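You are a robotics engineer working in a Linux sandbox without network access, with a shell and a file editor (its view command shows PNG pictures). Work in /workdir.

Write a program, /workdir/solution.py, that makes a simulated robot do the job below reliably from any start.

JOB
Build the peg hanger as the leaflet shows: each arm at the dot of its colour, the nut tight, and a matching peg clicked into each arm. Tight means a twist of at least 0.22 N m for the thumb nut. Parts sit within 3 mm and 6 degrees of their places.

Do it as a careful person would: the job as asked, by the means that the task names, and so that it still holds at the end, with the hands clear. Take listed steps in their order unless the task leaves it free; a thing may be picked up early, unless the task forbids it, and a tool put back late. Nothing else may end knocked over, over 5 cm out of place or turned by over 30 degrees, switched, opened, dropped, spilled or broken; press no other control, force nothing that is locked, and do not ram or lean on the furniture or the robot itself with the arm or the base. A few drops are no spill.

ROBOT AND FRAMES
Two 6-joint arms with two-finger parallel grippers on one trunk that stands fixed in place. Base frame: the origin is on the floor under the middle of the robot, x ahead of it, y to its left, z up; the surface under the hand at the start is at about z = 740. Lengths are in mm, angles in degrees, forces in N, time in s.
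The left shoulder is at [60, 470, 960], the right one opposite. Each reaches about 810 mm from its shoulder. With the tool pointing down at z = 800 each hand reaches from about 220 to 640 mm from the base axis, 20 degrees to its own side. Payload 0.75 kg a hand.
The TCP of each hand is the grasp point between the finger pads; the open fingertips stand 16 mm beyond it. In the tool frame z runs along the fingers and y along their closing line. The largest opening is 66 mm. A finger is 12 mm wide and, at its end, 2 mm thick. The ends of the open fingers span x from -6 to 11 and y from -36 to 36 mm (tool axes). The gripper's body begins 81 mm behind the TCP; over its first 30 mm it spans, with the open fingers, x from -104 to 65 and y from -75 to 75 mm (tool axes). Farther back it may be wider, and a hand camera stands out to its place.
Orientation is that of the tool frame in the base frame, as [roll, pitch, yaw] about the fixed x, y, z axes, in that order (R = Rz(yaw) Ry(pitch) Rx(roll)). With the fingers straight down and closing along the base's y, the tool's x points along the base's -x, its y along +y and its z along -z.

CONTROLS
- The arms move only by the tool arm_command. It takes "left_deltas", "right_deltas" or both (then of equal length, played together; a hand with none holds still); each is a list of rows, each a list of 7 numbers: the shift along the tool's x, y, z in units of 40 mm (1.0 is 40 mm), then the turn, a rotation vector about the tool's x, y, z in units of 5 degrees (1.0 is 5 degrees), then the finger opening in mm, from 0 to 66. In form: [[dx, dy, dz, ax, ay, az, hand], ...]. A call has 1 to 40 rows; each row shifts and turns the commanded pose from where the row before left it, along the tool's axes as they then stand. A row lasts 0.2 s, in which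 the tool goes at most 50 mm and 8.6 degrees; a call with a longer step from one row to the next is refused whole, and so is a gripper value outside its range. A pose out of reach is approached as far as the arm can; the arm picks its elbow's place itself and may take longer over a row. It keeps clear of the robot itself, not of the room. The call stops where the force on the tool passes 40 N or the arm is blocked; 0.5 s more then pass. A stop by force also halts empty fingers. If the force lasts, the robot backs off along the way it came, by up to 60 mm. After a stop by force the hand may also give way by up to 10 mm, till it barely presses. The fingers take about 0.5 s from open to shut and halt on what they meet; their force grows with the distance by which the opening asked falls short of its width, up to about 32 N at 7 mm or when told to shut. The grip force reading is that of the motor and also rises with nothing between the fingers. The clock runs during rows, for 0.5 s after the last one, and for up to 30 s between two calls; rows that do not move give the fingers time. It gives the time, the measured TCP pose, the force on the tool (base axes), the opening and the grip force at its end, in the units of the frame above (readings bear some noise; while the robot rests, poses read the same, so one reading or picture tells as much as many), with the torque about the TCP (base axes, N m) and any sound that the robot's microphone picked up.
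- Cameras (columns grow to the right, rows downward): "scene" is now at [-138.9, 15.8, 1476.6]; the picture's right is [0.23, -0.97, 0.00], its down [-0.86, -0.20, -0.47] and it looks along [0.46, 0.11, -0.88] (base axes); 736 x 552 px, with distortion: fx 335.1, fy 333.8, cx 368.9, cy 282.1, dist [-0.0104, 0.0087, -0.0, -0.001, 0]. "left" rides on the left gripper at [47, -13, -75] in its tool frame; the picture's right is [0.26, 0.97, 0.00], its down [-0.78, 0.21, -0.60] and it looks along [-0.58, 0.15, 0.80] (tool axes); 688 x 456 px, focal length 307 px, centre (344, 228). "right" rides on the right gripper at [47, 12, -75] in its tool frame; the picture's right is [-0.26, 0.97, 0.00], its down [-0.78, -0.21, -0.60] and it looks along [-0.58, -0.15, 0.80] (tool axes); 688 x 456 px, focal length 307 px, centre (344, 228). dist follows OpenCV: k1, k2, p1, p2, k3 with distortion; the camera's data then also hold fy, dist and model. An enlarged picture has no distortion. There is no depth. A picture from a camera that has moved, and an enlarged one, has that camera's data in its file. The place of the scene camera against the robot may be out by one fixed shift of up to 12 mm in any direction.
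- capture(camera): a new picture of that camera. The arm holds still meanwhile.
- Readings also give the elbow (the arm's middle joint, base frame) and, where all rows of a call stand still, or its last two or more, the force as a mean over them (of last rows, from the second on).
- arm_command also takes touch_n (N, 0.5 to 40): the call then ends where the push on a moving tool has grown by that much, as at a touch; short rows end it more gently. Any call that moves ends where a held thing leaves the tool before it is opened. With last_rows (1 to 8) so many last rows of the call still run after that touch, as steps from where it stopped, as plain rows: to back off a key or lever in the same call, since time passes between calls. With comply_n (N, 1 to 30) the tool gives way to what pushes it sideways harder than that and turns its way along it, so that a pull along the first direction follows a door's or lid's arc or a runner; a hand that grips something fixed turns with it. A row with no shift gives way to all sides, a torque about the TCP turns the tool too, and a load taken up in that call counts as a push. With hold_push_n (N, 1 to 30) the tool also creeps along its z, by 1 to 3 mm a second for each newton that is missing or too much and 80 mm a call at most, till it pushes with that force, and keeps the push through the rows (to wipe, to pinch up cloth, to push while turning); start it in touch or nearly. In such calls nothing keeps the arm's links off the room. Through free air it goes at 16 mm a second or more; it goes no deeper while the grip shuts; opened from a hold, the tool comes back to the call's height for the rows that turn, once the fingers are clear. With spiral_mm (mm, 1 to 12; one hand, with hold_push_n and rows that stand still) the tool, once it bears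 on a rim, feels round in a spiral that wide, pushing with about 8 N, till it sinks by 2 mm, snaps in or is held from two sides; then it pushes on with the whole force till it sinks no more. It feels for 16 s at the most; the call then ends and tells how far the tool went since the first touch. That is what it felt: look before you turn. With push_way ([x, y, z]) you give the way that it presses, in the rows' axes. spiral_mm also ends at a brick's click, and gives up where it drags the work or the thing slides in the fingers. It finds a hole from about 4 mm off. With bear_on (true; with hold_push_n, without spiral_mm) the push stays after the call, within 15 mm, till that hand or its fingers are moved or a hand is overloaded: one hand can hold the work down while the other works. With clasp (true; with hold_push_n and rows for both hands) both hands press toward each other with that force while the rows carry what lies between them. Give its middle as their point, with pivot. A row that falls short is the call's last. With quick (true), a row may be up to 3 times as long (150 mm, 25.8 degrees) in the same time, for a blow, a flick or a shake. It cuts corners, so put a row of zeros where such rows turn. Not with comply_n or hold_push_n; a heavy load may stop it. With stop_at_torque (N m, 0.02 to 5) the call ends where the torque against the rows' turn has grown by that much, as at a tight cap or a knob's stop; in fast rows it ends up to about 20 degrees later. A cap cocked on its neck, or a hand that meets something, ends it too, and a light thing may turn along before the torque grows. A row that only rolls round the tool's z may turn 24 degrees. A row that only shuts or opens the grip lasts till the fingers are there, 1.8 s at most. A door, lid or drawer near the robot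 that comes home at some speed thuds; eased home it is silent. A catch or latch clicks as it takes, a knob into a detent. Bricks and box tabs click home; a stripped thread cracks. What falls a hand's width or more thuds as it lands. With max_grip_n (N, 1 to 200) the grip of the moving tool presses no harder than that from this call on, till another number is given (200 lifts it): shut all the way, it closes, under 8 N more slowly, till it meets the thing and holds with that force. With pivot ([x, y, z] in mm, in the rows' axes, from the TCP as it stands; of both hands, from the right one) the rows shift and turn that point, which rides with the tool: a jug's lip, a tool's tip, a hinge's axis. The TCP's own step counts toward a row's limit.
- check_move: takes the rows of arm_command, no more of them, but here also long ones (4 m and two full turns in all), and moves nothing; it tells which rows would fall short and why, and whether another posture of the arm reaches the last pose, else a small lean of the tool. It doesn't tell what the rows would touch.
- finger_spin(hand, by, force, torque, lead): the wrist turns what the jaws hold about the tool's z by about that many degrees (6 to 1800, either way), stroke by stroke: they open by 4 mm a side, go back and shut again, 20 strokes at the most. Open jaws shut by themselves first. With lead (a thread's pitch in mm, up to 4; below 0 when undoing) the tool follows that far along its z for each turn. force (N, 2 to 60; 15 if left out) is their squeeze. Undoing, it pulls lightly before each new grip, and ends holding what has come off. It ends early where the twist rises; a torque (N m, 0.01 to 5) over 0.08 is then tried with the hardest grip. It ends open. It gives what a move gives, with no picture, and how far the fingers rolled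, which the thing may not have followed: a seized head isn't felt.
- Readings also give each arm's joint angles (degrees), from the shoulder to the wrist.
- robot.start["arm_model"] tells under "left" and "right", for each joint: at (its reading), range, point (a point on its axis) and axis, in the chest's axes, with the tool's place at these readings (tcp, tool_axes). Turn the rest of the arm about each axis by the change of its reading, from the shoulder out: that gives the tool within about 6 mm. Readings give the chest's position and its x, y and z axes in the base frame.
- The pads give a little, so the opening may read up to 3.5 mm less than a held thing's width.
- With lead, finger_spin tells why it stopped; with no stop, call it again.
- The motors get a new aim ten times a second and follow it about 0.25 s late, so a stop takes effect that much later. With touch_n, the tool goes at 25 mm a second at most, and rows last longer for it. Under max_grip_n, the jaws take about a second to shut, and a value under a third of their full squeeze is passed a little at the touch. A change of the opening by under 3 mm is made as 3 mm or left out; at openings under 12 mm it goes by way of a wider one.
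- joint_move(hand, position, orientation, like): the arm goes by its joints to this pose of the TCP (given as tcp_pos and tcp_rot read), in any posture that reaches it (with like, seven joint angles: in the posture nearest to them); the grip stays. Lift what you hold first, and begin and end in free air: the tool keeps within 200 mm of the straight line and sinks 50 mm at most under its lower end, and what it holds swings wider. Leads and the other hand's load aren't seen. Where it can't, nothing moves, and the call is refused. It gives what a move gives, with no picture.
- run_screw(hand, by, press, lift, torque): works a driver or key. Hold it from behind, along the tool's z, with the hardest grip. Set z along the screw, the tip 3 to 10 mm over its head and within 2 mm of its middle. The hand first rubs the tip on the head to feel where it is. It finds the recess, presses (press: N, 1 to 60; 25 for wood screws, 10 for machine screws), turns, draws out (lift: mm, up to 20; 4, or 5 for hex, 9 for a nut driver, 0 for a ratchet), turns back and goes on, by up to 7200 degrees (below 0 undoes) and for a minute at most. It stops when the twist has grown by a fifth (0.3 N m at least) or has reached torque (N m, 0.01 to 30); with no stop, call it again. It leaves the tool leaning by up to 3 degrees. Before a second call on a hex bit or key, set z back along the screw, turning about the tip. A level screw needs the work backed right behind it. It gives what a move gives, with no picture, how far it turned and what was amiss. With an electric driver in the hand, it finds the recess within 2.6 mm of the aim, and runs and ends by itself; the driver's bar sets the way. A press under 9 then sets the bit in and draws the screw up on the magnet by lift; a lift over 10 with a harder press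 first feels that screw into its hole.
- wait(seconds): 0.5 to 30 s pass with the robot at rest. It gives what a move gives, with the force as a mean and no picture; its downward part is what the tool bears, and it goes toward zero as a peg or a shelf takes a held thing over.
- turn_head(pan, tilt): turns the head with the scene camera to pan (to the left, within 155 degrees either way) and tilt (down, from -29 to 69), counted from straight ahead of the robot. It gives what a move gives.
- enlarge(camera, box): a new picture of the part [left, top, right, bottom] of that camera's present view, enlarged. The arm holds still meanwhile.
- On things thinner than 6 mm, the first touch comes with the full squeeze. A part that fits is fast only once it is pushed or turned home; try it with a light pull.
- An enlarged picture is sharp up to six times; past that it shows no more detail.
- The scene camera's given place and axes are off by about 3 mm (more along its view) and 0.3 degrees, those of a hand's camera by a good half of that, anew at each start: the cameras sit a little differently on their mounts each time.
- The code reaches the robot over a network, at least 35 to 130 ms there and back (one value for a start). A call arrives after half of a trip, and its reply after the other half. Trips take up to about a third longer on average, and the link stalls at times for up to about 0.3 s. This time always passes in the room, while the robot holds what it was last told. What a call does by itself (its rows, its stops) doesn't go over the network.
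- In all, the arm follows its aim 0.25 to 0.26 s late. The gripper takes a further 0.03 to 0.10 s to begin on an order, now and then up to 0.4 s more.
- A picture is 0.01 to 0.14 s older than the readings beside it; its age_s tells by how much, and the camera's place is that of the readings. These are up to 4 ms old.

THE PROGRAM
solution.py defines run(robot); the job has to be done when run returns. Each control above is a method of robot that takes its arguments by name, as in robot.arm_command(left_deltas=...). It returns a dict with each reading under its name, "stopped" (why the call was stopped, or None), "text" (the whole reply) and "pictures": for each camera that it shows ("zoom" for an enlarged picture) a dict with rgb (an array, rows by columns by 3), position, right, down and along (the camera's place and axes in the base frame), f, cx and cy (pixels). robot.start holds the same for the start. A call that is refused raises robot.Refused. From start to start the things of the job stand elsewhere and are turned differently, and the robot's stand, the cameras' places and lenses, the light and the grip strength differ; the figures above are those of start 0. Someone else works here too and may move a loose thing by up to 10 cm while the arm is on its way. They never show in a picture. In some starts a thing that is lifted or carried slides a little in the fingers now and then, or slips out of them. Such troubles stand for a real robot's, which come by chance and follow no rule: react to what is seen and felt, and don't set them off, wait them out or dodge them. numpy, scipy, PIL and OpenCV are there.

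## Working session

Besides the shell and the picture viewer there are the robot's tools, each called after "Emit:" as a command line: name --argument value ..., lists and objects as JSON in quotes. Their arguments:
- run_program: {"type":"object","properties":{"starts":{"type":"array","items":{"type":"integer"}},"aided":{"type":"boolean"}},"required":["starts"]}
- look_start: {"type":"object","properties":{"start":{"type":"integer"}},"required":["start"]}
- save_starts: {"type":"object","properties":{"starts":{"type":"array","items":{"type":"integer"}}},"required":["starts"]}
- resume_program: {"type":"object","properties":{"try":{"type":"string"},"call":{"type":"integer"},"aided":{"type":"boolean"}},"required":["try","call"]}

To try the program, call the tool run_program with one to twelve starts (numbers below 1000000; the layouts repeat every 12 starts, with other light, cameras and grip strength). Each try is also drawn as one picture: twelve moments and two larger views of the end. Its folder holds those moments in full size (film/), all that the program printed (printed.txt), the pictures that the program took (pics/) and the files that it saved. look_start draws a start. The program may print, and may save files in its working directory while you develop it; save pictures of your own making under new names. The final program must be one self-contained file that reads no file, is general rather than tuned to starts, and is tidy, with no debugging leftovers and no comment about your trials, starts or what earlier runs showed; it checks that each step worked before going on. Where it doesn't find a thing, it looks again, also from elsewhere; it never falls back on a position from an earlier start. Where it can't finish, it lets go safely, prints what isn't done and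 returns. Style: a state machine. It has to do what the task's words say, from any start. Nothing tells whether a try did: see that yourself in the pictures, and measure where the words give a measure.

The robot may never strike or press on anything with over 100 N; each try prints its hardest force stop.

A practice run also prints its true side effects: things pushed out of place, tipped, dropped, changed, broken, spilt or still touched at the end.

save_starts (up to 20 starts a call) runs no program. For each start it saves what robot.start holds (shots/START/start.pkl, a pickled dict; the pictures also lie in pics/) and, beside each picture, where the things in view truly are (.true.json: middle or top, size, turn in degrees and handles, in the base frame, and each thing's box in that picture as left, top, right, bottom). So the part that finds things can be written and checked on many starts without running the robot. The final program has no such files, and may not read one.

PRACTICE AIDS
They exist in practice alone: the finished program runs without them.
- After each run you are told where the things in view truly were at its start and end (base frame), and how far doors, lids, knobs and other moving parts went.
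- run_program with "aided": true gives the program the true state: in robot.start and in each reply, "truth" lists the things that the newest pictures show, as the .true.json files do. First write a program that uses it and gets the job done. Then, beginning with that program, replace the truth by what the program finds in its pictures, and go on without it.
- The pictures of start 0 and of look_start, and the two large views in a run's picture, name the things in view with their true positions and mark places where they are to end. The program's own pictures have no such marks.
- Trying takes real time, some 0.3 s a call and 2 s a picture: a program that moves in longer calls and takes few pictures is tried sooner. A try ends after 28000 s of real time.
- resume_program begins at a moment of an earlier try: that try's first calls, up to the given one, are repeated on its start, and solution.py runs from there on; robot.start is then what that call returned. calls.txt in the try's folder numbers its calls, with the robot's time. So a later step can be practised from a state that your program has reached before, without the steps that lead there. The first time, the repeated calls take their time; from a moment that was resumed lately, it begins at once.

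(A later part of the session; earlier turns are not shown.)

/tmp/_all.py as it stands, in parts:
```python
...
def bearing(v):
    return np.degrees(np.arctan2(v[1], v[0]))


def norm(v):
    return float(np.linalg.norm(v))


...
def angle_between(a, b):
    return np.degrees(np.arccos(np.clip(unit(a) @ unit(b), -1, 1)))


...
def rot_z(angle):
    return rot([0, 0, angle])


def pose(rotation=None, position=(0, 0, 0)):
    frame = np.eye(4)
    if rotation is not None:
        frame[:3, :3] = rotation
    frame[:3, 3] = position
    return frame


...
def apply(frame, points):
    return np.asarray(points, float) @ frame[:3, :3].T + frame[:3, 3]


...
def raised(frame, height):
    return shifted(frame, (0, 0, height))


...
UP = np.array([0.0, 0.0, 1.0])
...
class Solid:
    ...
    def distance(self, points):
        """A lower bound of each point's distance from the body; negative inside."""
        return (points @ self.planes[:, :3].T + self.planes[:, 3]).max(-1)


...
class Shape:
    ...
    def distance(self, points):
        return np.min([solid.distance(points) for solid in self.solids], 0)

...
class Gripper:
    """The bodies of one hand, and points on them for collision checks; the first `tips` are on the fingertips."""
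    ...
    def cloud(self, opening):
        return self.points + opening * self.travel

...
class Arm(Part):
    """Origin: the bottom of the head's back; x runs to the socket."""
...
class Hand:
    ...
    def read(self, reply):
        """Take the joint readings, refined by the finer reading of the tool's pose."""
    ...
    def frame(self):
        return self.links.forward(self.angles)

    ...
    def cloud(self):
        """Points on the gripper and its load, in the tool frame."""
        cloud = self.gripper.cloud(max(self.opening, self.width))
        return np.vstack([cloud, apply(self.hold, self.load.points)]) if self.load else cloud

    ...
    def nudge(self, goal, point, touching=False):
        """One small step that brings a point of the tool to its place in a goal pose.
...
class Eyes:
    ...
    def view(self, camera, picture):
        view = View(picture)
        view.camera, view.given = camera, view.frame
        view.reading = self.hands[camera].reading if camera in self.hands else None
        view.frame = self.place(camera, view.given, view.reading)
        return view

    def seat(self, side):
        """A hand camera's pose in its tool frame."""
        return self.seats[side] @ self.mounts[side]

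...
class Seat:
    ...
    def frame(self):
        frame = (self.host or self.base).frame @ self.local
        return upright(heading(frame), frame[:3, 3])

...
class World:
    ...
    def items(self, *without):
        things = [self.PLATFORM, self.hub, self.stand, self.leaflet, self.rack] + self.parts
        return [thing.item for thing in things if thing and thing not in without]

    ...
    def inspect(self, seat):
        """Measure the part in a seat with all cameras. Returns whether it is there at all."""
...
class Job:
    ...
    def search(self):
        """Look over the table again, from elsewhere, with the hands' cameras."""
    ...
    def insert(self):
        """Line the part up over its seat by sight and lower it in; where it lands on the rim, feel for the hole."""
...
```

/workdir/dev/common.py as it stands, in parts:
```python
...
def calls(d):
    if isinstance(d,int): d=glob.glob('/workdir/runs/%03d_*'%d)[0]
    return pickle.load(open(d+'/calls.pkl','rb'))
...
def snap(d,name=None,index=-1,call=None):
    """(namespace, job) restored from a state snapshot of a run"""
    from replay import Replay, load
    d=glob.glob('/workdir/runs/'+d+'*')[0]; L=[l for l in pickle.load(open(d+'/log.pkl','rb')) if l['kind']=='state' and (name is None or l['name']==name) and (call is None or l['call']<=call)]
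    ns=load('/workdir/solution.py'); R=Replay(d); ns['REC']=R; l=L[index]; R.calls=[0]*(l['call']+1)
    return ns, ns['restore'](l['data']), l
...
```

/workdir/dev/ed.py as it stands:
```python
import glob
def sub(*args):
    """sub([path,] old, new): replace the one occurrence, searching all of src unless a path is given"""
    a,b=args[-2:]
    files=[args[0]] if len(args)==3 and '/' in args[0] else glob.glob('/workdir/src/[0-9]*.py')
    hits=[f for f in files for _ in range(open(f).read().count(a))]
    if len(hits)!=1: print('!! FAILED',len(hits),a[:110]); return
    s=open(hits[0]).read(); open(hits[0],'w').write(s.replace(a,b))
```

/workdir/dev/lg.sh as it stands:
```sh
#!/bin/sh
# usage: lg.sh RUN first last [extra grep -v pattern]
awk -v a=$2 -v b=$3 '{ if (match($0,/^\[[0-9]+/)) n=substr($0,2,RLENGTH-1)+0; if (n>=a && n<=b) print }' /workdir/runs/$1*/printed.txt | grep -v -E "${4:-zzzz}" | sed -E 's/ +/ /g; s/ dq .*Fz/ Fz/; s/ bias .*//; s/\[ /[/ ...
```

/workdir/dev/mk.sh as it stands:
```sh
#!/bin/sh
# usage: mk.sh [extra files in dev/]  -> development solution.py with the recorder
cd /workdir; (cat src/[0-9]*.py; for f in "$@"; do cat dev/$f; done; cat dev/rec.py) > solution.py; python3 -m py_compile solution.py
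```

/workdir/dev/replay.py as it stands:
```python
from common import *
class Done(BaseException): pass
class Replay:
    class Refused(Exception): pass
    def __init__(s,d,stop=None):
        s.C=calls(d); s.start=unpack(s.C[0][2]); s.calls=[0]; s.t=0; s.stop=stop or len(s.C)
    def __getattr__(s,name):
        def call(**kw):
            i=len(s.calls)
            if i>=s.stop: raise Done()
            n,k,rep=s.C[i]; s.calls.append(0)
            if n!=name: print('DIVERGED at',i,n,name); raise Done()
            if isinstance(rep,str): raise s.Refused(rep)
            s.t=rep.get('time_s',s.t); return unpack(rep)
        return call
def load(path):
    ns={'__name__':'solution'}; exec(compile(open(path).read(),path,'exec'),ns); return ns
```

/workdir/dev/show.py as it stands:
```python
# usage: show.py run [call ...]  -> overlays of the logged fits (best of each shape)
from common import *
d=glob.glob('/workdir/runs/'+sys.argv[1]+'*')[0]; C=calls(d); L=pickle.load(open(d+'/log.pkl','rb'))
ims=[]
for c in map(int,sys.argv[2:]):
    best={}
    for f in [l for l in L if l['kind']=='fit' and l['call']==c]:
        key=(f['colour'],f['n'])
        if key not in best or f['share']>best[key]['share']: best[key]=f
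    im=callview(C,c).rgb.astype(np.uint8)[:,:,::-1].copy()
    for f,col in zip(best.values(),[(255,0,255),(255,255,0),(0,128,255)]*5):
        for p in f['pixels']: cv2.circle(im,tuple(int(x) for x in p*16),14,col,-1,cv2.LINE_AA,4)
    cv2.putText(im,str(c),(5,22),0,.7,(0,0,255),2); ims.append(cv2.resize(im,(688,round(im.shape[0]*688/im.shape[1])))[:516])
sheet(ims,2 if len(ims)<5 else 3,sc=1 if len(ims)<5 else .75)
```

View /workdir/m1.png

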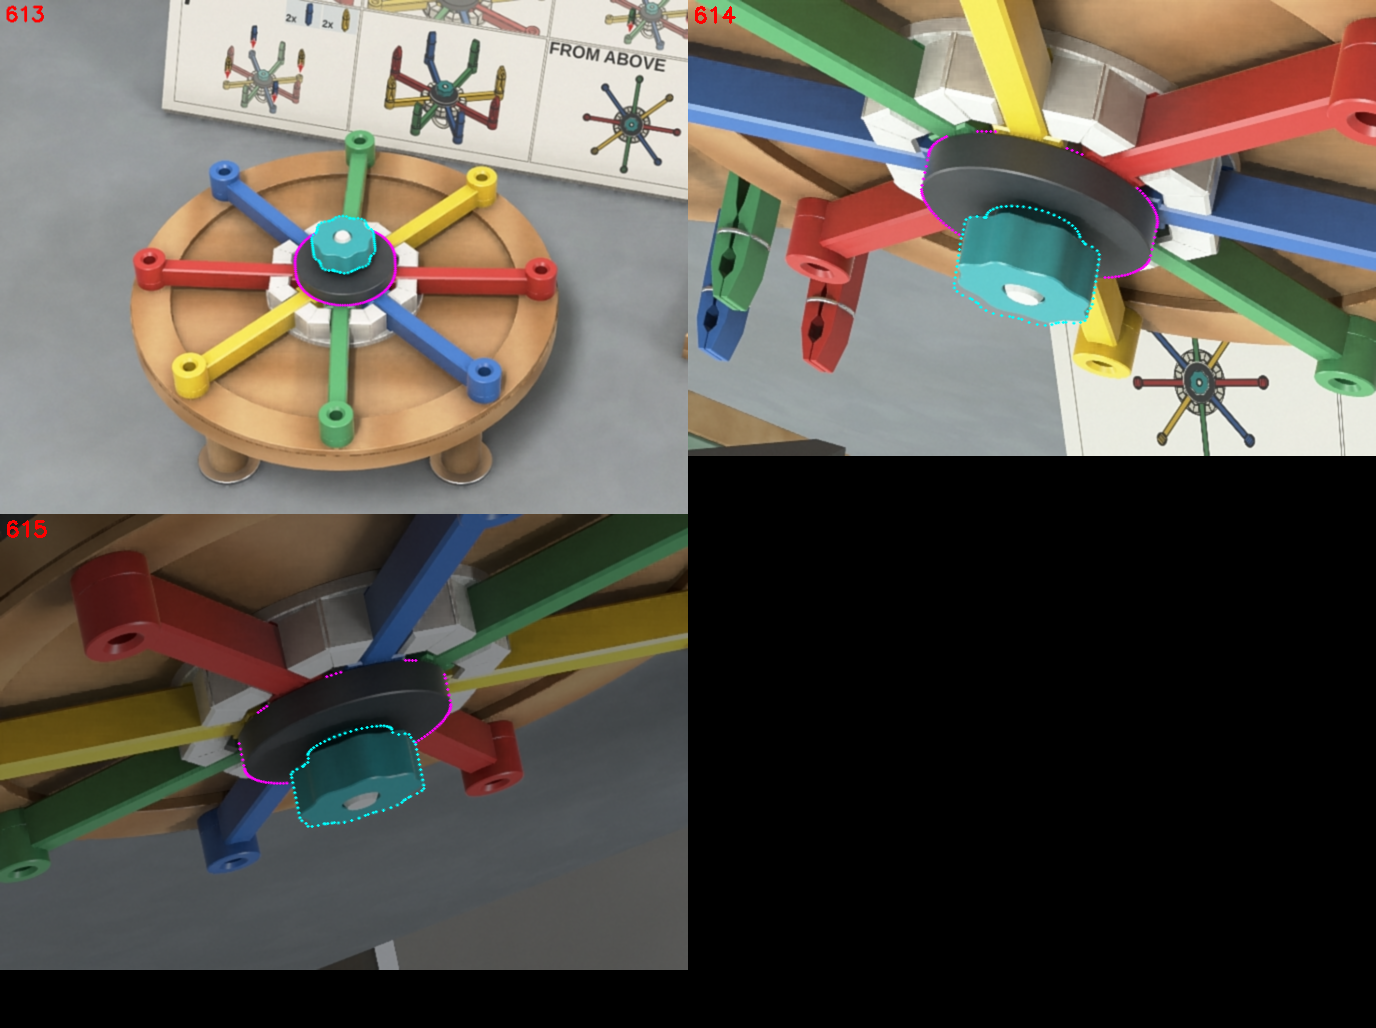

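```bash
cd /workdir/dev; cat > /tmp/e.py <<'E'
import sys; sys.path.insert(0,'/workdir/dev')
from ed import sub
sub('''    """A picture with its pinhole camera; `frame` is the camera's pose in the base frame."""
''','''    """A picture with its pinhole camera; `frame` is the camera's pose, which may be off by `doubt` millimetres."""
''')
sub('''        self.maps = {}

    def map(''','''        self.maps, self.doubt = {}, 0.0

    def map(''')
sub('''        self.noise, self.reach = 0.35 + 0.05 * self.scale, int(np.clip(reach * self.scale, 3, 45))
''','''        self.noise = 0.35 + (0.05 + view.doubt / 3) * self.scale
        self.reach = int(np.clip((reach + view.doubt) * self.scale, 3, 45))
''')
sub('''                elif self.hands[camera].load:
                    continue
''','''                elif self.hands[camera].load:
                    continue
                else:
                    view.doubt = 1.2
''')
sub('''        for start in (part.frame if seat.kind is Nut else home, part.frame, raised(home, 5), raised(home, seat.entry)):
            fits''','''        starts = [home, part.frame, raised(home, 5), raised(home, seat.entry)]
        if seat.kind is Nut:
            starts = [start @ pose(rot_z(yaw)) for start in (part.frame, *starts[2:], home) for yaw in (0, 15, 30)]
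        for start in starts:
            fits''')
E
python3 /tmp/e.py; sh mk.sh trace.py; cat > y3.py <<'E'
# replay the inspections of disc and nut; also with the part absent
from common import *
import io,contextlib
from replay import Done
def at(run,state,call,skip):
    ns,job,l=snap(run,state,call=call); R=ns['REC']; return ns,job,R
for run in sys.argv[1:]:
    d=glob.glob('/workdir/runs/'+run)[0]; L=[l for l in pickle.load(open(d+'/log.pkl','rb')) if l['kind']=='state']
    prev=None
    for l in L:
        if l['name'] not in('check','tighten') or l['call']<300 or l['call']>620: continue
        ns,job,_=snap(run,l['name'],call=l['call']); w=job.world; seat=job.seat
        if seat.kind.__name__=='Peg' or (seat.kind.__name__=='Arm' and sum(s.done for s in w.seats)<7): continue
        buf=io.StringIO()
        with contextlib.redirect_stdout(buf):
            try: getattr(job,l['name'])()
            except ns['Setback'] as e: print('SETBACK',e)
        def show(tag):
            t=buf.getvalue().split('\n'); print(run[-2:],l['call'],tag,' '.join(x.split()[7] for x in t if ' fit s+' in x or ' fit s ' in x and tag!='' and False),'|',' '.join(x.split('inspected')[1][:50] for x in t if 'inspected' in x))
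        show('')
        nxt=next(s for s in w.seats if s.part is None)
        if nxt.kind.__name__ in('Disc','Nut') and l['name']=='check':
            ns['REC'].calls=ns['REC'].calls[:-3]; nxt.part=nxt.kind(nxt.colour,raised(nxt.frame,9.4*(nxt.kind.__name__=='Nut'))); buf=io.StringIO()
            with contextlib.redirect_stdout(buf): w.inspect(nxt)
            show('ABSENT')
E
(python3 y3.py 032_start44 032_start38 031_start25 > /tmp/d1.txt 2>&1 & python3 y3.py 032_start47 032_start46 031_start34 > /tmp/d2.txt 2>&1; wait); cat /tmp/d1.txt /tmp/d2.txt | grep -v "blue arm\|yellow arm" | cut -c1-170
```

```text
44 450 ABSENT 0.2 0.2 0.21 0.11 |  False dark disc gap 4.21 off 1.43 turn [-1.94  6.
44 513  0.62 0.64 0.62 0.07 |  True dark disc gap -0.28 off 2.16 turn [ 0.04 -0.
44 513 ABSENT 0.0 0.0 0.0 0.0 0.0 0.0 0.0 0.0 0.0 0.0 0.0 0.0 |  False teal nut gap 9.4 off 0.07 turn [ 0.    0.  
44 539  0.92 |  True teal nut gap 9.35 off 0.91 turn [ 0.14  1.65
44 599  0.6 0.92 |  True teal nut gap 0.52 off 0.86 turn [ 0.55  2.07
38 358 ABSENT 0.18 0.18 0.31 0.15 |  False dark disc gap 2.61 off 4.89 turn [-0.99  2.
38 386  0.56 0.57 0.59 0.1 |  True dark disc gap -0.29 off 1.47 turn [-0.13 -0.
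38 386 ABSENT 0.0 0.0 0.0 0.0 0.0 0.0 0.0 0.0 0.0 0.0 0.0 0.0 |  False teal nut gap 9.4 off 0.03 turn [0.   0.   0
38 417  0.73 |  True teal nut gap 9.55 off 1.06 turn [-0.12  1.89
38 479  0.92 |  True teal nut gap 0.64 off 1.07 turn [ -0.99   2.
25 312 ABSENT 0.28 0.28 0.29 0.19 |  False dark disc gap 2.2 off 4.85 turn [0.22 4.05 
25 342  0.56 0.56 0.42 0.15 |  True dark disc gap -0.38 off 1.54 turn [-0.81 -0.
25 342 ABSENT 0.0 0.0 0.0 0.0 0.0 0.0 0.0 0.0 0.0 0.0 0.0 0.0 |  False teal nut gap 9.4 off 0.22 turn [ 0.    0.  
25 383  0.9 |  True teal nut gap 9.43 off 0.89 turn [-0.53  1.47
25 445  0.8 |  True teal nut gap 0.6 off 0.53 turn [-1.14  1.44 
47 345 ABSENT 0.29 0.29 0.28 0.16 |  False dark disc gap 1.69 off 4.99 turn [ 1.34 -3.
47 407  0.61 0.59 0.59 0.08 |  True dark disc gap -0.23 off 2.31 turn [ 0.06 -0.
47 407 ABSENT 0.0 0.0 0.0 0.0 0.0 0.0 0.0 0.0 0.0 0.0 0.0 0.0 |  False teal nut gap 9.4 off 0.19 turn [0.   0.   0
47 445  0.59 0.58 0.55 0.09 |  True dark disc gap -0.18 off 0.72 turn [ 0.22 -0.
47 445 ABSENT 0.0 0.0 0.0 0.0 0.0 0.0 0.0 0.0 0.0 0.0 0.0 0.0 |  False teal nut gap 9.4 off 0.13 turn [ 0.    0.  
47 475  0.95 |  True teal nut gap 9.59 off 0.89 turn [ 0.15  1.79
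47 537  0.86 |  True teal nut gap 0.43 off 0.58 turn [ -1.31   2.
46 371 ABSENT 0.28 0.28 0.28 0.16 |  False dark disc gap 1.17 off 4.34 turn [-2.79 -5.
46 400  0.61 0.58 0.61 0.09 |  True dark disc gap -0.03 off 0.8 turn [ 0.19 -0.3
46 400 ABSENT 0.0 0.0 0.0 0.0 0.0 0.0 0.0 0.0 0.0 0.0 0.0 0.0 |  False teal nut gap 9.4 off 0.02 turn [ 0.    0.  
46 434  0.9 |  True teal nut gap 9.43 off 0.87 turn [-0.49  1.03
46 496  0.88 |  True teal nut gap 0.61 off 1.09 turn [ -0.61   1.
34 348 ABSENT 0.3 0.3 0.27 0.13 |  False dark disc gap 1.31 off 4.1 turn [-1.4  -4.5
34 378  0.59 0.59 0.55 0.08 |  True dark disc gap -0.29 off 1.12 turn [ 0.15 -0.
34 378 ABSENT 0.0 0.0 0.0 0.0 0.0 0.0 0.0 0.0 0.0 0.0 0.0 0.0 |  False teal nut gap 9.4 off 0.08 turn [0.   0.   0
34 404  0.75 |  True teal nut gap 9.39 off 0.52 turn [ 0.97  1.17
34 465  0.9 |  True teal nut gap 0.53 off 1.01 turn [ -0.04   2.
```

```bash
cd /workdir/dev; cat > y4.py <<'E'
import re,glob,numpy as np
def vec(s): return np.array([float(x) for x in s.split()])
rows=[]
for f in sorted(glob.glob('/workdir/runs/03[12]*/printed.txt')):
    L=open(f).read().split('\n'); state=name=None; seq=[]
    for i,x in enumerate(L):
        m=re.search(r'== (\w+)(?: (\w+ \w+))?',x)
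        if m: state=m.group(1); name=m.group(2) or name; seq=[]
        m=re.search(r'nudge(!?) \[(.*?)\] dq \[(.*?)\] way \[(.*?)\]',x)
        if m and state=='insert':
            e,dq,w=map(vec,m.groups()[1:])
            if m.group(1) and seq and not seq[-1][0]:
                p=seq[-1]; feel=any('feel' in y for y in L[i:i+4]); n=0
                for s in seq[::-1]:
                    if s[0]: break
                    n+=1
                rows.append((name.split()[1],int(p[2][1]!=w[1]),int(p[2][2]!=w[2]),np.hypot(*p[1][:2]),p[1][2],np.hypot(*e[:2]),e[2],feel,n))
            seq.append((m.group(1),e,w))
import collections
G=collections.defaultdict(list)
for r in rows: G[r[1:3]].append(r[3:])
for k,v in G.items():
    v=np.array(v,float); print('flip shoulder/elbow',k,len(v),'before lat %.2f z %.2f | after lat %.2f (max %.1f) z %.2f feel %.2f n %.1f'%(*v[:,:3].mean(0),v[:,2].max(),*v[:,3:].mean(0)))
G=collections.defaultdict(list)
for r in rows: G[r[0]].append(r[3:])
for k,v in G.items():
    v=np.array(v,float); print(k,len(v),'before lat %.2f z %.2f | after lat %.2f z %.2f feel %.2f n %.1f'%tuple(v.mean(0)))
v=np.array([r[3:] for r in rows if r[0]!='peg'],float)
for a,b in((0,.5),(.5,1),(1,1.5),(1.5,9)): m=(v[:,2]>=a)&(v[:,2]<b); print(a,b,m.sum(),v[m,4].mean())
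E
python3 y4.py
```

```text
flip shoulder/elbow (0, 0) 109 before lat 0.83 z -0.54 | after lat 1.06 (max 2.9) z 2.90 feel 0.27 n 3.5
flip shoulder/elbow (1, 1) 2 before lat 0.65 z 0.43 | after lat 2.23 (max 3.3) z 3.34 feel 0.00 n 4.0
flip shoulder/elbow (1, 0) 1 before lat 0.20 z 0.68 | after lat 1.02 (max 1.0) z -2.39 feel 0.00 n 3.0
arm 63 before lat 0.75 z -0.43 | after lat 1.05 z 2.37 feel 0.35 n 3.4
disc 9 before lat 0.61 z -0.18 | after lat 1.19 z 3.86 feel 0.33 n 3.2
nut 6 before lat 0.86 z -1.03 | after lat 1.06 z 1.76 feel 0.50 n 3.8
peg 34 before lat 0.99 z -0.67 | after lat 1.12 z 3.68 feel 0.03 n 3.6
0 0.5 13 0.23076923076923078
0.5 1 29 0.20689655172413793
1 1.5 18 0.3333333333333333
1.5 9 18 0.7222222222222222
```

```bash
cd /workdir/dev; sh lg.sh 032_start44 271 284 "follow" | cut -c1-130; echo;  sh lg.sh 032_start46 314 327 "follow" | cut -c1-130; echo; sh lg.sh 032_start46 552 555 | cut -c1-130; echo; sh lg.sh 032_start47 287 303 "follow" | cut -c1-130; echo; sh lg.sh 032_start38 271 287 | cut -c1-130; python3 - <<'E'
import subprocess,cv2,numpy as np
ims=[]
for run,c in (('032_start44',272),('032_start46',315),('032_start46',553),('032_start47',288),('032_start47',302),('032_start38',272)):
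    subprocess.run(['python3','show.py',run,str(c)]); ims.append(cv2.resize(cv2.imread('../m1.png')[:456,:688],(516,342)))
cv2.imwrite('../m1.png',np.vstack([np.hstack(ims[:3]),np.hstack(ims[3:])]))
E
```

```text
[272 321s 1161r] fit l yellow 128 1.0 173 [-0.06 -0.33 -0.51 -0.08 -0.16 -0.23]
[274 323s 1169r] nudge [2.32 -0.09 5.19 -0.28 -0.5 0.33] Fz 3.7 
[275 324s 1172r] nudge [-0.04 1.05 -0.79 0.07 -0.21 0.04] Fz 2.4 
[276 325s 1173r] nudge [-0.31 1.16 -1.54 0.09 -0.14 0.04] Fz 3.8 
[277 326s 1175r] nudge [-1.69 -1.22 -2.86 0.05 0.35 -0.24] Fz 3.8 
[278 326s 1177r] nudge [-2.01 -0.05 -2.65 0.11 0.72 -0.02] Fz 3.7 
[279 327s 1180r] fingers 0 13.2 [0.23 0.25 0.36 -0.35 -0.1 -0.05] 0.0
Setback: the left hand missed the yellow arm
[279 327s 1180r] == recover
[280 328s 1183r] fingers 25.2 25.2 [0.06 0.1 0.01 0.05 -0.02 -0.06] -0.03
[282 333s 1195r] == survey
[284 333s 1197r] == choose
[284 333s 1198r] == take yellow arm 136 L(91,11 az3 t34 b38) L(91,11 az-45 t34 b65) L(53,7 az-60 t29 b46) L(53,7 az-44 t29 b71)

[315 404s 1457r] fit l blue 128 0.85 165 [0.43 0.06 0.05 0.16 0.33 -0.56]
[317 407s 1464r] nudge [0.72 -0.59 0.11 0.08 0. -0.07] Fz 4.9 
[318 408s 1466r] nudge [1.97 -0.37 3.17 -0.12 -0.39 -0.1 ] Fz 3.8 
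[319 408s 1469r] nudge [-1.01 0.39 -1.9 -0.07 0.78 -0.21] Fz 6.3 
[320 409s 1472r] nudge [-0.47 -0.12 -0.87 -0.22 0.62 -0.31] Fz 5.1 
[321 410s 1474r] nudge [0.12 0.58 -0.94 0.08 0.47 -0.44] Fz 4.1 
[322 411s 1477r] fingers 0 0.0 [2.12 0.4 1.94 -0.07 -0.73 0.03] -0.19
Setback: the left hand missed the blue arm
[322 411s 1477r] == recover
[323 412s 1480r] fingers 12.0 12.0 [-0.15 0.74 -0.63 0.18 0.06 0.17] -0.18
[325 417s 1492r] == survey
[327 417s 1496r] == choose
[327 417s 1496r] == take blue arm -136 L(91,11 az-22 t47 b39) L(91,11 az-15 t48 b49) R(53,7 az-60 t19 b59) R(53,7 az44 t19 b50)

[552 788s 3504r] follow 8 [2.15 -3.13 -0.87 -0.75 -0. -0.34]
[553 788s 3505r] fit r red 132 0.91 21 [-1.06 -0.52 -1.1 -0.51 0.01 -2.2 ]
Setback: the red peg is not where it was
[553 788s 3505r] == recover
[554 791s 3510r] follow 9 [0. -2.86 -2.58 -0.21 0.5 0.1 ]
[555 792s 3511r] == survey

[288 365s 1283r] fit l blue 128 1.0 170 [0.4 -0.05 -0.02 0.51 -0.2 -0.02]
[290 367s 1288r] nudge [-0.46 -0.07 -1.14 0.08 -0.1 0.15] Fz 4.1 
[291 368s 1291r] nudge [1.25 1.14 0.67 0.06 -0.11 0.14] Fz 3.3 
[292 369s 1292r] nudge [0.88 -1. 0.88 -0.03 -0.28 -0.21] Fz 1.7 
[293 370s 1294r] nudge [-0.45 -0.05 -0.06 -0.17 0.33 -0.08] Fz 3.6 
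[294 371s 1299r] fingers 0 16.7 [0.49 0.82 0.16 0.16 -0.09 -0.08] -0.03
[294 371s 1299r] == set_down
[297 378s 1336r] nudge! [-0.17 -0.4 1.23 -0. -0.07 -0.05] Fz 6.0 
[298 380s 1340r] fingers 30.9 30.7 [0.47 -1.48 -1.13 -0.02 -0.12 -0.05] -0.04
[300 385s 1357r] == take blue arm -134 R(53,7 az59 t19 b87) R(53,7 az45 t19 b47)
[302 388s 1367r] fit r blue 128 0.0 0 [0. 0. 0. 0. 0. 0.]
Setback: the blue arm is not where it was
[302 388s 1367r] == recover

[271 368s 1369r] follow 11 [-0.05 1.35 -0.03 0.23 -0. 0.05]
[272 368s 1371r] fit l blue 128 1.0 169 [1.18 3.79 -2.47 0.64 -0.54 -0.74]
[273 369s 1375r] follow 4 [-0.13 -0.12 -0.31 0.16 -0.06 -0.24]
[274 370s 1377r] nudge [0.67 0.13 1.68 0.04 -0.33 0.07] Fz 3.9 
[275 370s 1381r] nudge [1.06 -0.61 2.21 0.01 -0.58 0.24] Fz 5.7 
[276 371s 1386r] nudge [1. -0.47 1.97 -0.08 -0.17 0.14] Fz 7.2 
[277 372s 1390r] nudge [0.52 -0.21 2.04 -0.12 0.13 0.04] Fz 7.6 
[278 373s 1393r] nudge [0.51 0.03 1.84 0.02 -0.02 -0.17] Fz 8.2 
[279 374s 1396r] fingers 0 16.8 [1.02 0.36 0.81 0.04 -0.29 -0.1 ] 0.1
[279 374s 1396r] == set_down
Setback: the left hand was stopped in row 6 (left hand): the held thing left the tool; the commanded pose is now the measured one
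[280 376s 1408r] == recover
[281 377s 1411r] fingers 12.0 11.9 [0.15 -0.38 0.68 -0.31 -0.04 0.02] 0.19
[283 379s 1418r] follow 4 [0.18 0.2 3.71 -0.12 -0.38 -0.24]
[284 382s 1426r] follow 10 [0.2 1.16 -1.97 0.37 0.32 0.07]
[285 383s 1429r] == survey
[287 383s 1433r] == choose
[287 383s 1433r] == take blue arm -136 L(91,11 az-27 t34 b43) L(91,11 az-75 t34 b51) R(53,7 az59 t9 b99) R(53,7 az43 t9 b48)
```

View /workdir/m1.png

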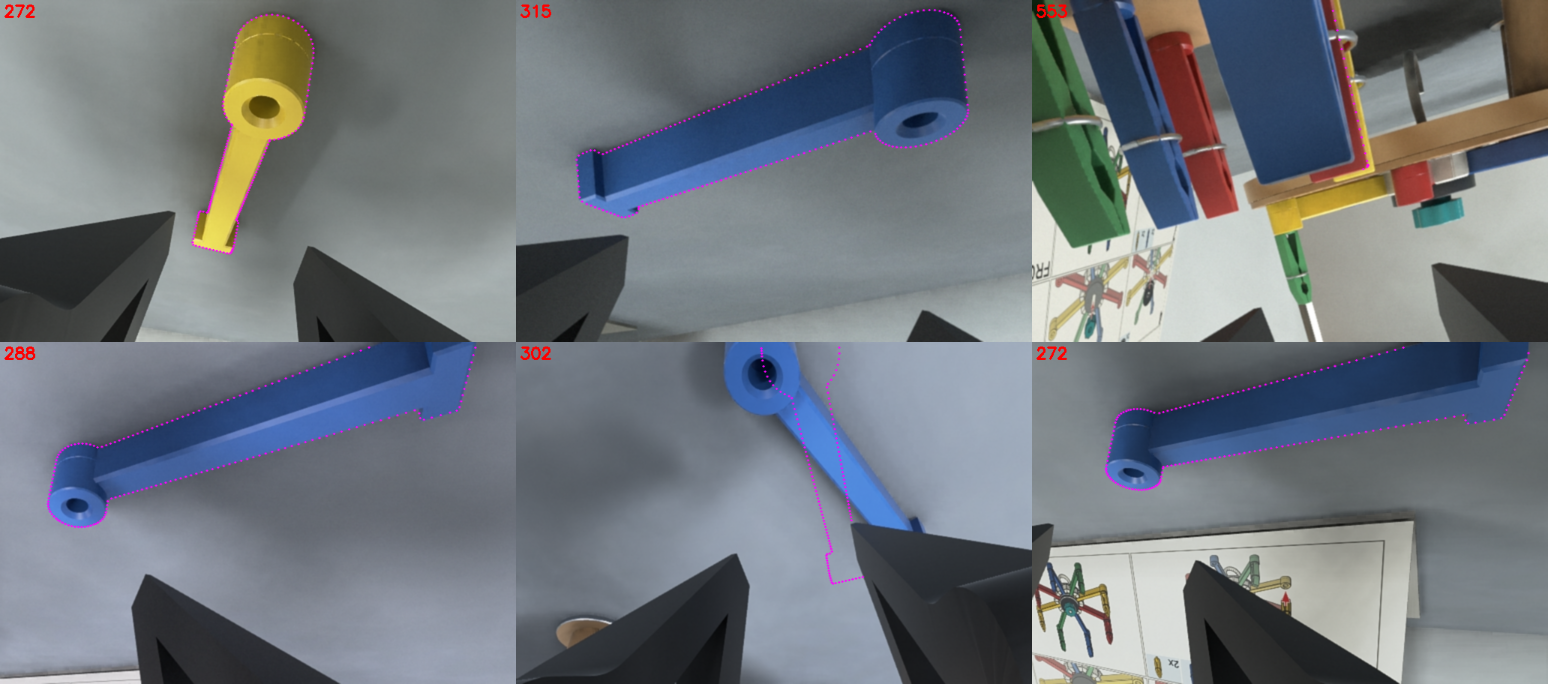

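```bash
cd /workdir/dev; cat > y5.py <<'E'
from common import *
g=Gripper('left'); so=Arm.solids
for G in Arm.grips:
    x=G.point[0]; own=0 if x<5 else 2 if x>90 else 1
    T=G.frame; az=bearing(T[:3,2]); t=angle_between(T[:3,2],-UP)
    if G.point[2]==7: continue
    d=min(so[k].distance(apply(T,g.cloud(w))).min() for k in range(3) if k!=own for w in (G.width,(G.width+G.opening)/2,G.opening))
    if d<4: print('x%d az%d t%d: %.1f'%(x,az,t,d),end=' | ')
E
python3 y5.py
```

```text
x53 az180 t49: 1.8 | x53 az0 t60: 3.8 | x53 az180 t60: -0.2 | x53 az0 t70: 1.7 | x53 az180 t70: -0.2 | x38 az0 t60: 1.1 | x38 az180 t60: 1.6 | x38 az0 t70: 0.7 | x38 az180 t70: 1.5 | x66 az180 t30: -0.5 | x66 az180 t19: 1.8 | x66 az180 t29: 1.7 | x66 az180 t40: -0.4 | x66 az180 t49: -1.6 | x66 az180 t60: -1.7 | x66 az0 t70: 2.7 | x66 az180 t70: -1.7 | x22 az0 t30: -0.3 | x22 az0 t19: 2.5 | x22 az0 t29: 3.4 | x22 az0 t40: 1.2 | x22 az0 t49: -1.3 | x22 az0 t60: -1.3 | x22 az180 t60: 3.1 | x22 az0 t70: -1.3 | x22 az180 t70: 2.6 | x3 az0 t24: 3.5 | x3 az0 t27: 3.5 | x3 az0 t32: 3.5 | x3 az0 t36: 3.5 | x3 az0 t40: 3.5 | x3 az0 t43: 3.5 | x3 az0 t48: 3.5 | x3 az0 t49: 3.5 | x3 az0 t52: 3.5 | x3 az0 t54: 3.5 | x3 az0 t56: 3.5 | x3 az0 t58: 3.5 | x3 az0 t60: 3.5 | x3 az0 t61: 3.5 | x3 az0 t63: 3.5 | x3 az0 t65: 3.5 | x91 az14 t15: 3.0 | x91 az14 t34: 2.5 | x91 az14 t48: 2.1 | x91 az14 t58: 1.0 | x91 az29 t15: 0.6 | x91 az29 t34: -0.5 | x91 az29 t48: -1.4 | x91 az29 t58: -2.2 | x91 az45 t15: -2.1 | x91 az45 t34: -2.3 | x91 az45 t48: -3.9 | x91 az44 t58: -4.6 | x91 az135 t15: -1.9 | x91 az135 t34: -1.2 | x91 az135 t48: -0.2 | x91 az135 t58: 0.6 | x91 az150 t15: 0.6 | x91 az150 t34: 0.8 | x91 az150 t48: 1.3 | x91 az150 t58: 2.0 | x91 az165 t15: 2.8 | x91 az165 t34: 2.9 | x91 az165 t48: 3.1 | x91 az165 t58: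 3.3 | x91 az-165 t15: 2.8 | x91 az-165 t34: 2.9 | x91 az-165 t48: 3.1 | x91 az-165 t58: 3.3 | x91 az-149 t15: 0.6 | x91 az-150 t34: 0.8 | x91 az-150 t48: 1.3 | x91 az-149 t58: 2.0 | x91 az-135 t15: -1.9 | x91 az-135 t34: -1.2 | x91 az-135 t48: -0.2 | x91 az-135 t58: 0.6 | x91 az-45 t15: -2.1 | x91 az-45 t34: -2.3 | x91 az-45 t48: -3.9 | x91 az-45 t58: -4.6 | x91 az-30 t15: 0.6 | x91 az-30 t34: -0.5 | x91 az-30 t48: -1.4 | x91 az-30 t58: -2.2 | x91 az-14 t15: 3.0 | x91 az-14 t34: 2.5 | x91 az-14 t48: 2.1 | x91 az-14 t58: 1.0 | 
```

```bash
cd /workdir/dev; cat > y6.py <<'E'
import re,glob,numpy as np
for f in sorted(glob.glob('/workdir/runs/0[123]*/printed.txt')):
    L=open(f).read().split('\n'); state=None; n=0; out=[]; last=None; name=''
    for x in L:
        m=re.search(r'== (\w+)(?: (\w+ \w+))?',x)
        if m: state=m.group(1); name=m.group(2) or name; first=True; last=None
        m=re.search(r'\[(\d+) .*fit (\S+) (\w+) \d+ ([\d.]+) \d+ \[(.*?)\]',x)
        if m: last=m
        if 'located' in x and first and state=='insert' and last:
            first=False; n+=1; d=np.array(last.group(5).split(),float)
            if np.linalg.norm(d[:3])>4.5 or np.linalg.norm(d[3:])>4: out.append('%s %s %s'%(last.group(1),name,d.round().astype(int)))
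        if 'left the tool' in x: out.append('DROP '+name)
    if n>2: print(f.split('/')[3],n,out)
E
python3 y6.py
```

```text
018_start0 6 ['68 red arm [ 0  0 -6  1 -5  0]']
020_start0 10 ['DROP red peg']
030_start0 6 ['10 red peg [-1 -1 -2  5  1 -3]']
031_start25 18 ['673 blue peg [-1 -1  1 -1 -2 -4]']
031_start26 3 []
031_start32 4 []
031_start34 18 ['300 blue arm [-2  0  9 -1  6  0]']
032_start38 14 ['DROP blue arm']
032_start44 17 []
032_start46 16 ['383 dark disc [ 2 -4  0  0  0  0]', '580 red peg [ 0 -1 -3 -4  0 -2]']
032_start47 16 []
```

```bash
cd /workdir; ls; wc -l src/*; ls dev
```

```text
__pycache__
dev
m1.png
m2.png
m3.png
m_scene.png
pics
runs
shots
solution.py
src
src_v1
src_v2
src_v3
start0
   124 src/00_head.py
   349 src/10_vision.py
    70 src/15_gripper.py
   143 src/20_parts.py
    33 src/25_room.py
    81 src/30_links.py
   131 src/35_finding.py
   281 src/40_hand.py
    79 src/45_eyes.py
   233 src/50_planning.py
   160 src/60_world.py
   446 src/70_job.py
  2130 total
_res.py
a1.py
a2.py
a3.py
a4.py
a5.py
a6.py
a7.py
ba0.py
base0.py
cal_arm.py
cal_arm2.py
cal_arm3.py
cal_hub.py
cal_hub2.py
cal_nut.py
cal_peg.py
cal_peg2.py
cal_peg3.py
cal_peg4.py
col0.py
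common.py
crop.py
dry.py
e1.py
e10.py
e2.py
e3.py
e4.py
e5.py
e6.py
e7.py
e8.py
e9.py
ed.py
fr0.py
fr1.py
fr2.py
fr3.py
fr4.py
fr5.py
fr6.py
g1.py
kin1.py
kin1b.py
kin2.py
kin3.py
kin4.py
lg.sh
mk.sh
mkres.py
mont.py
rec.py
replay.py
rp.py
show.py
sum.sh
sx0.pkl
t1.py
t2.py
trace.py
v12.py
v13.py
v14.py
v15.py
v16.py
v17.py
v18.py
v19.py
v20.py
v21.py
v22.py
v23.py
v24.py
v25.py
w1.py
w2.py
w3.py
w4.py
w5.py
w6.py
w7.py
x0.py
x1.py
x10.py
x11.py
x12.py
x13.py
x2.py
x3.py
x4.py
x5.py
x6.py
x7.py
x8.py
x9.py
y1.py
y2.py
y3.py
y4.py
y5.py
y6.py
```

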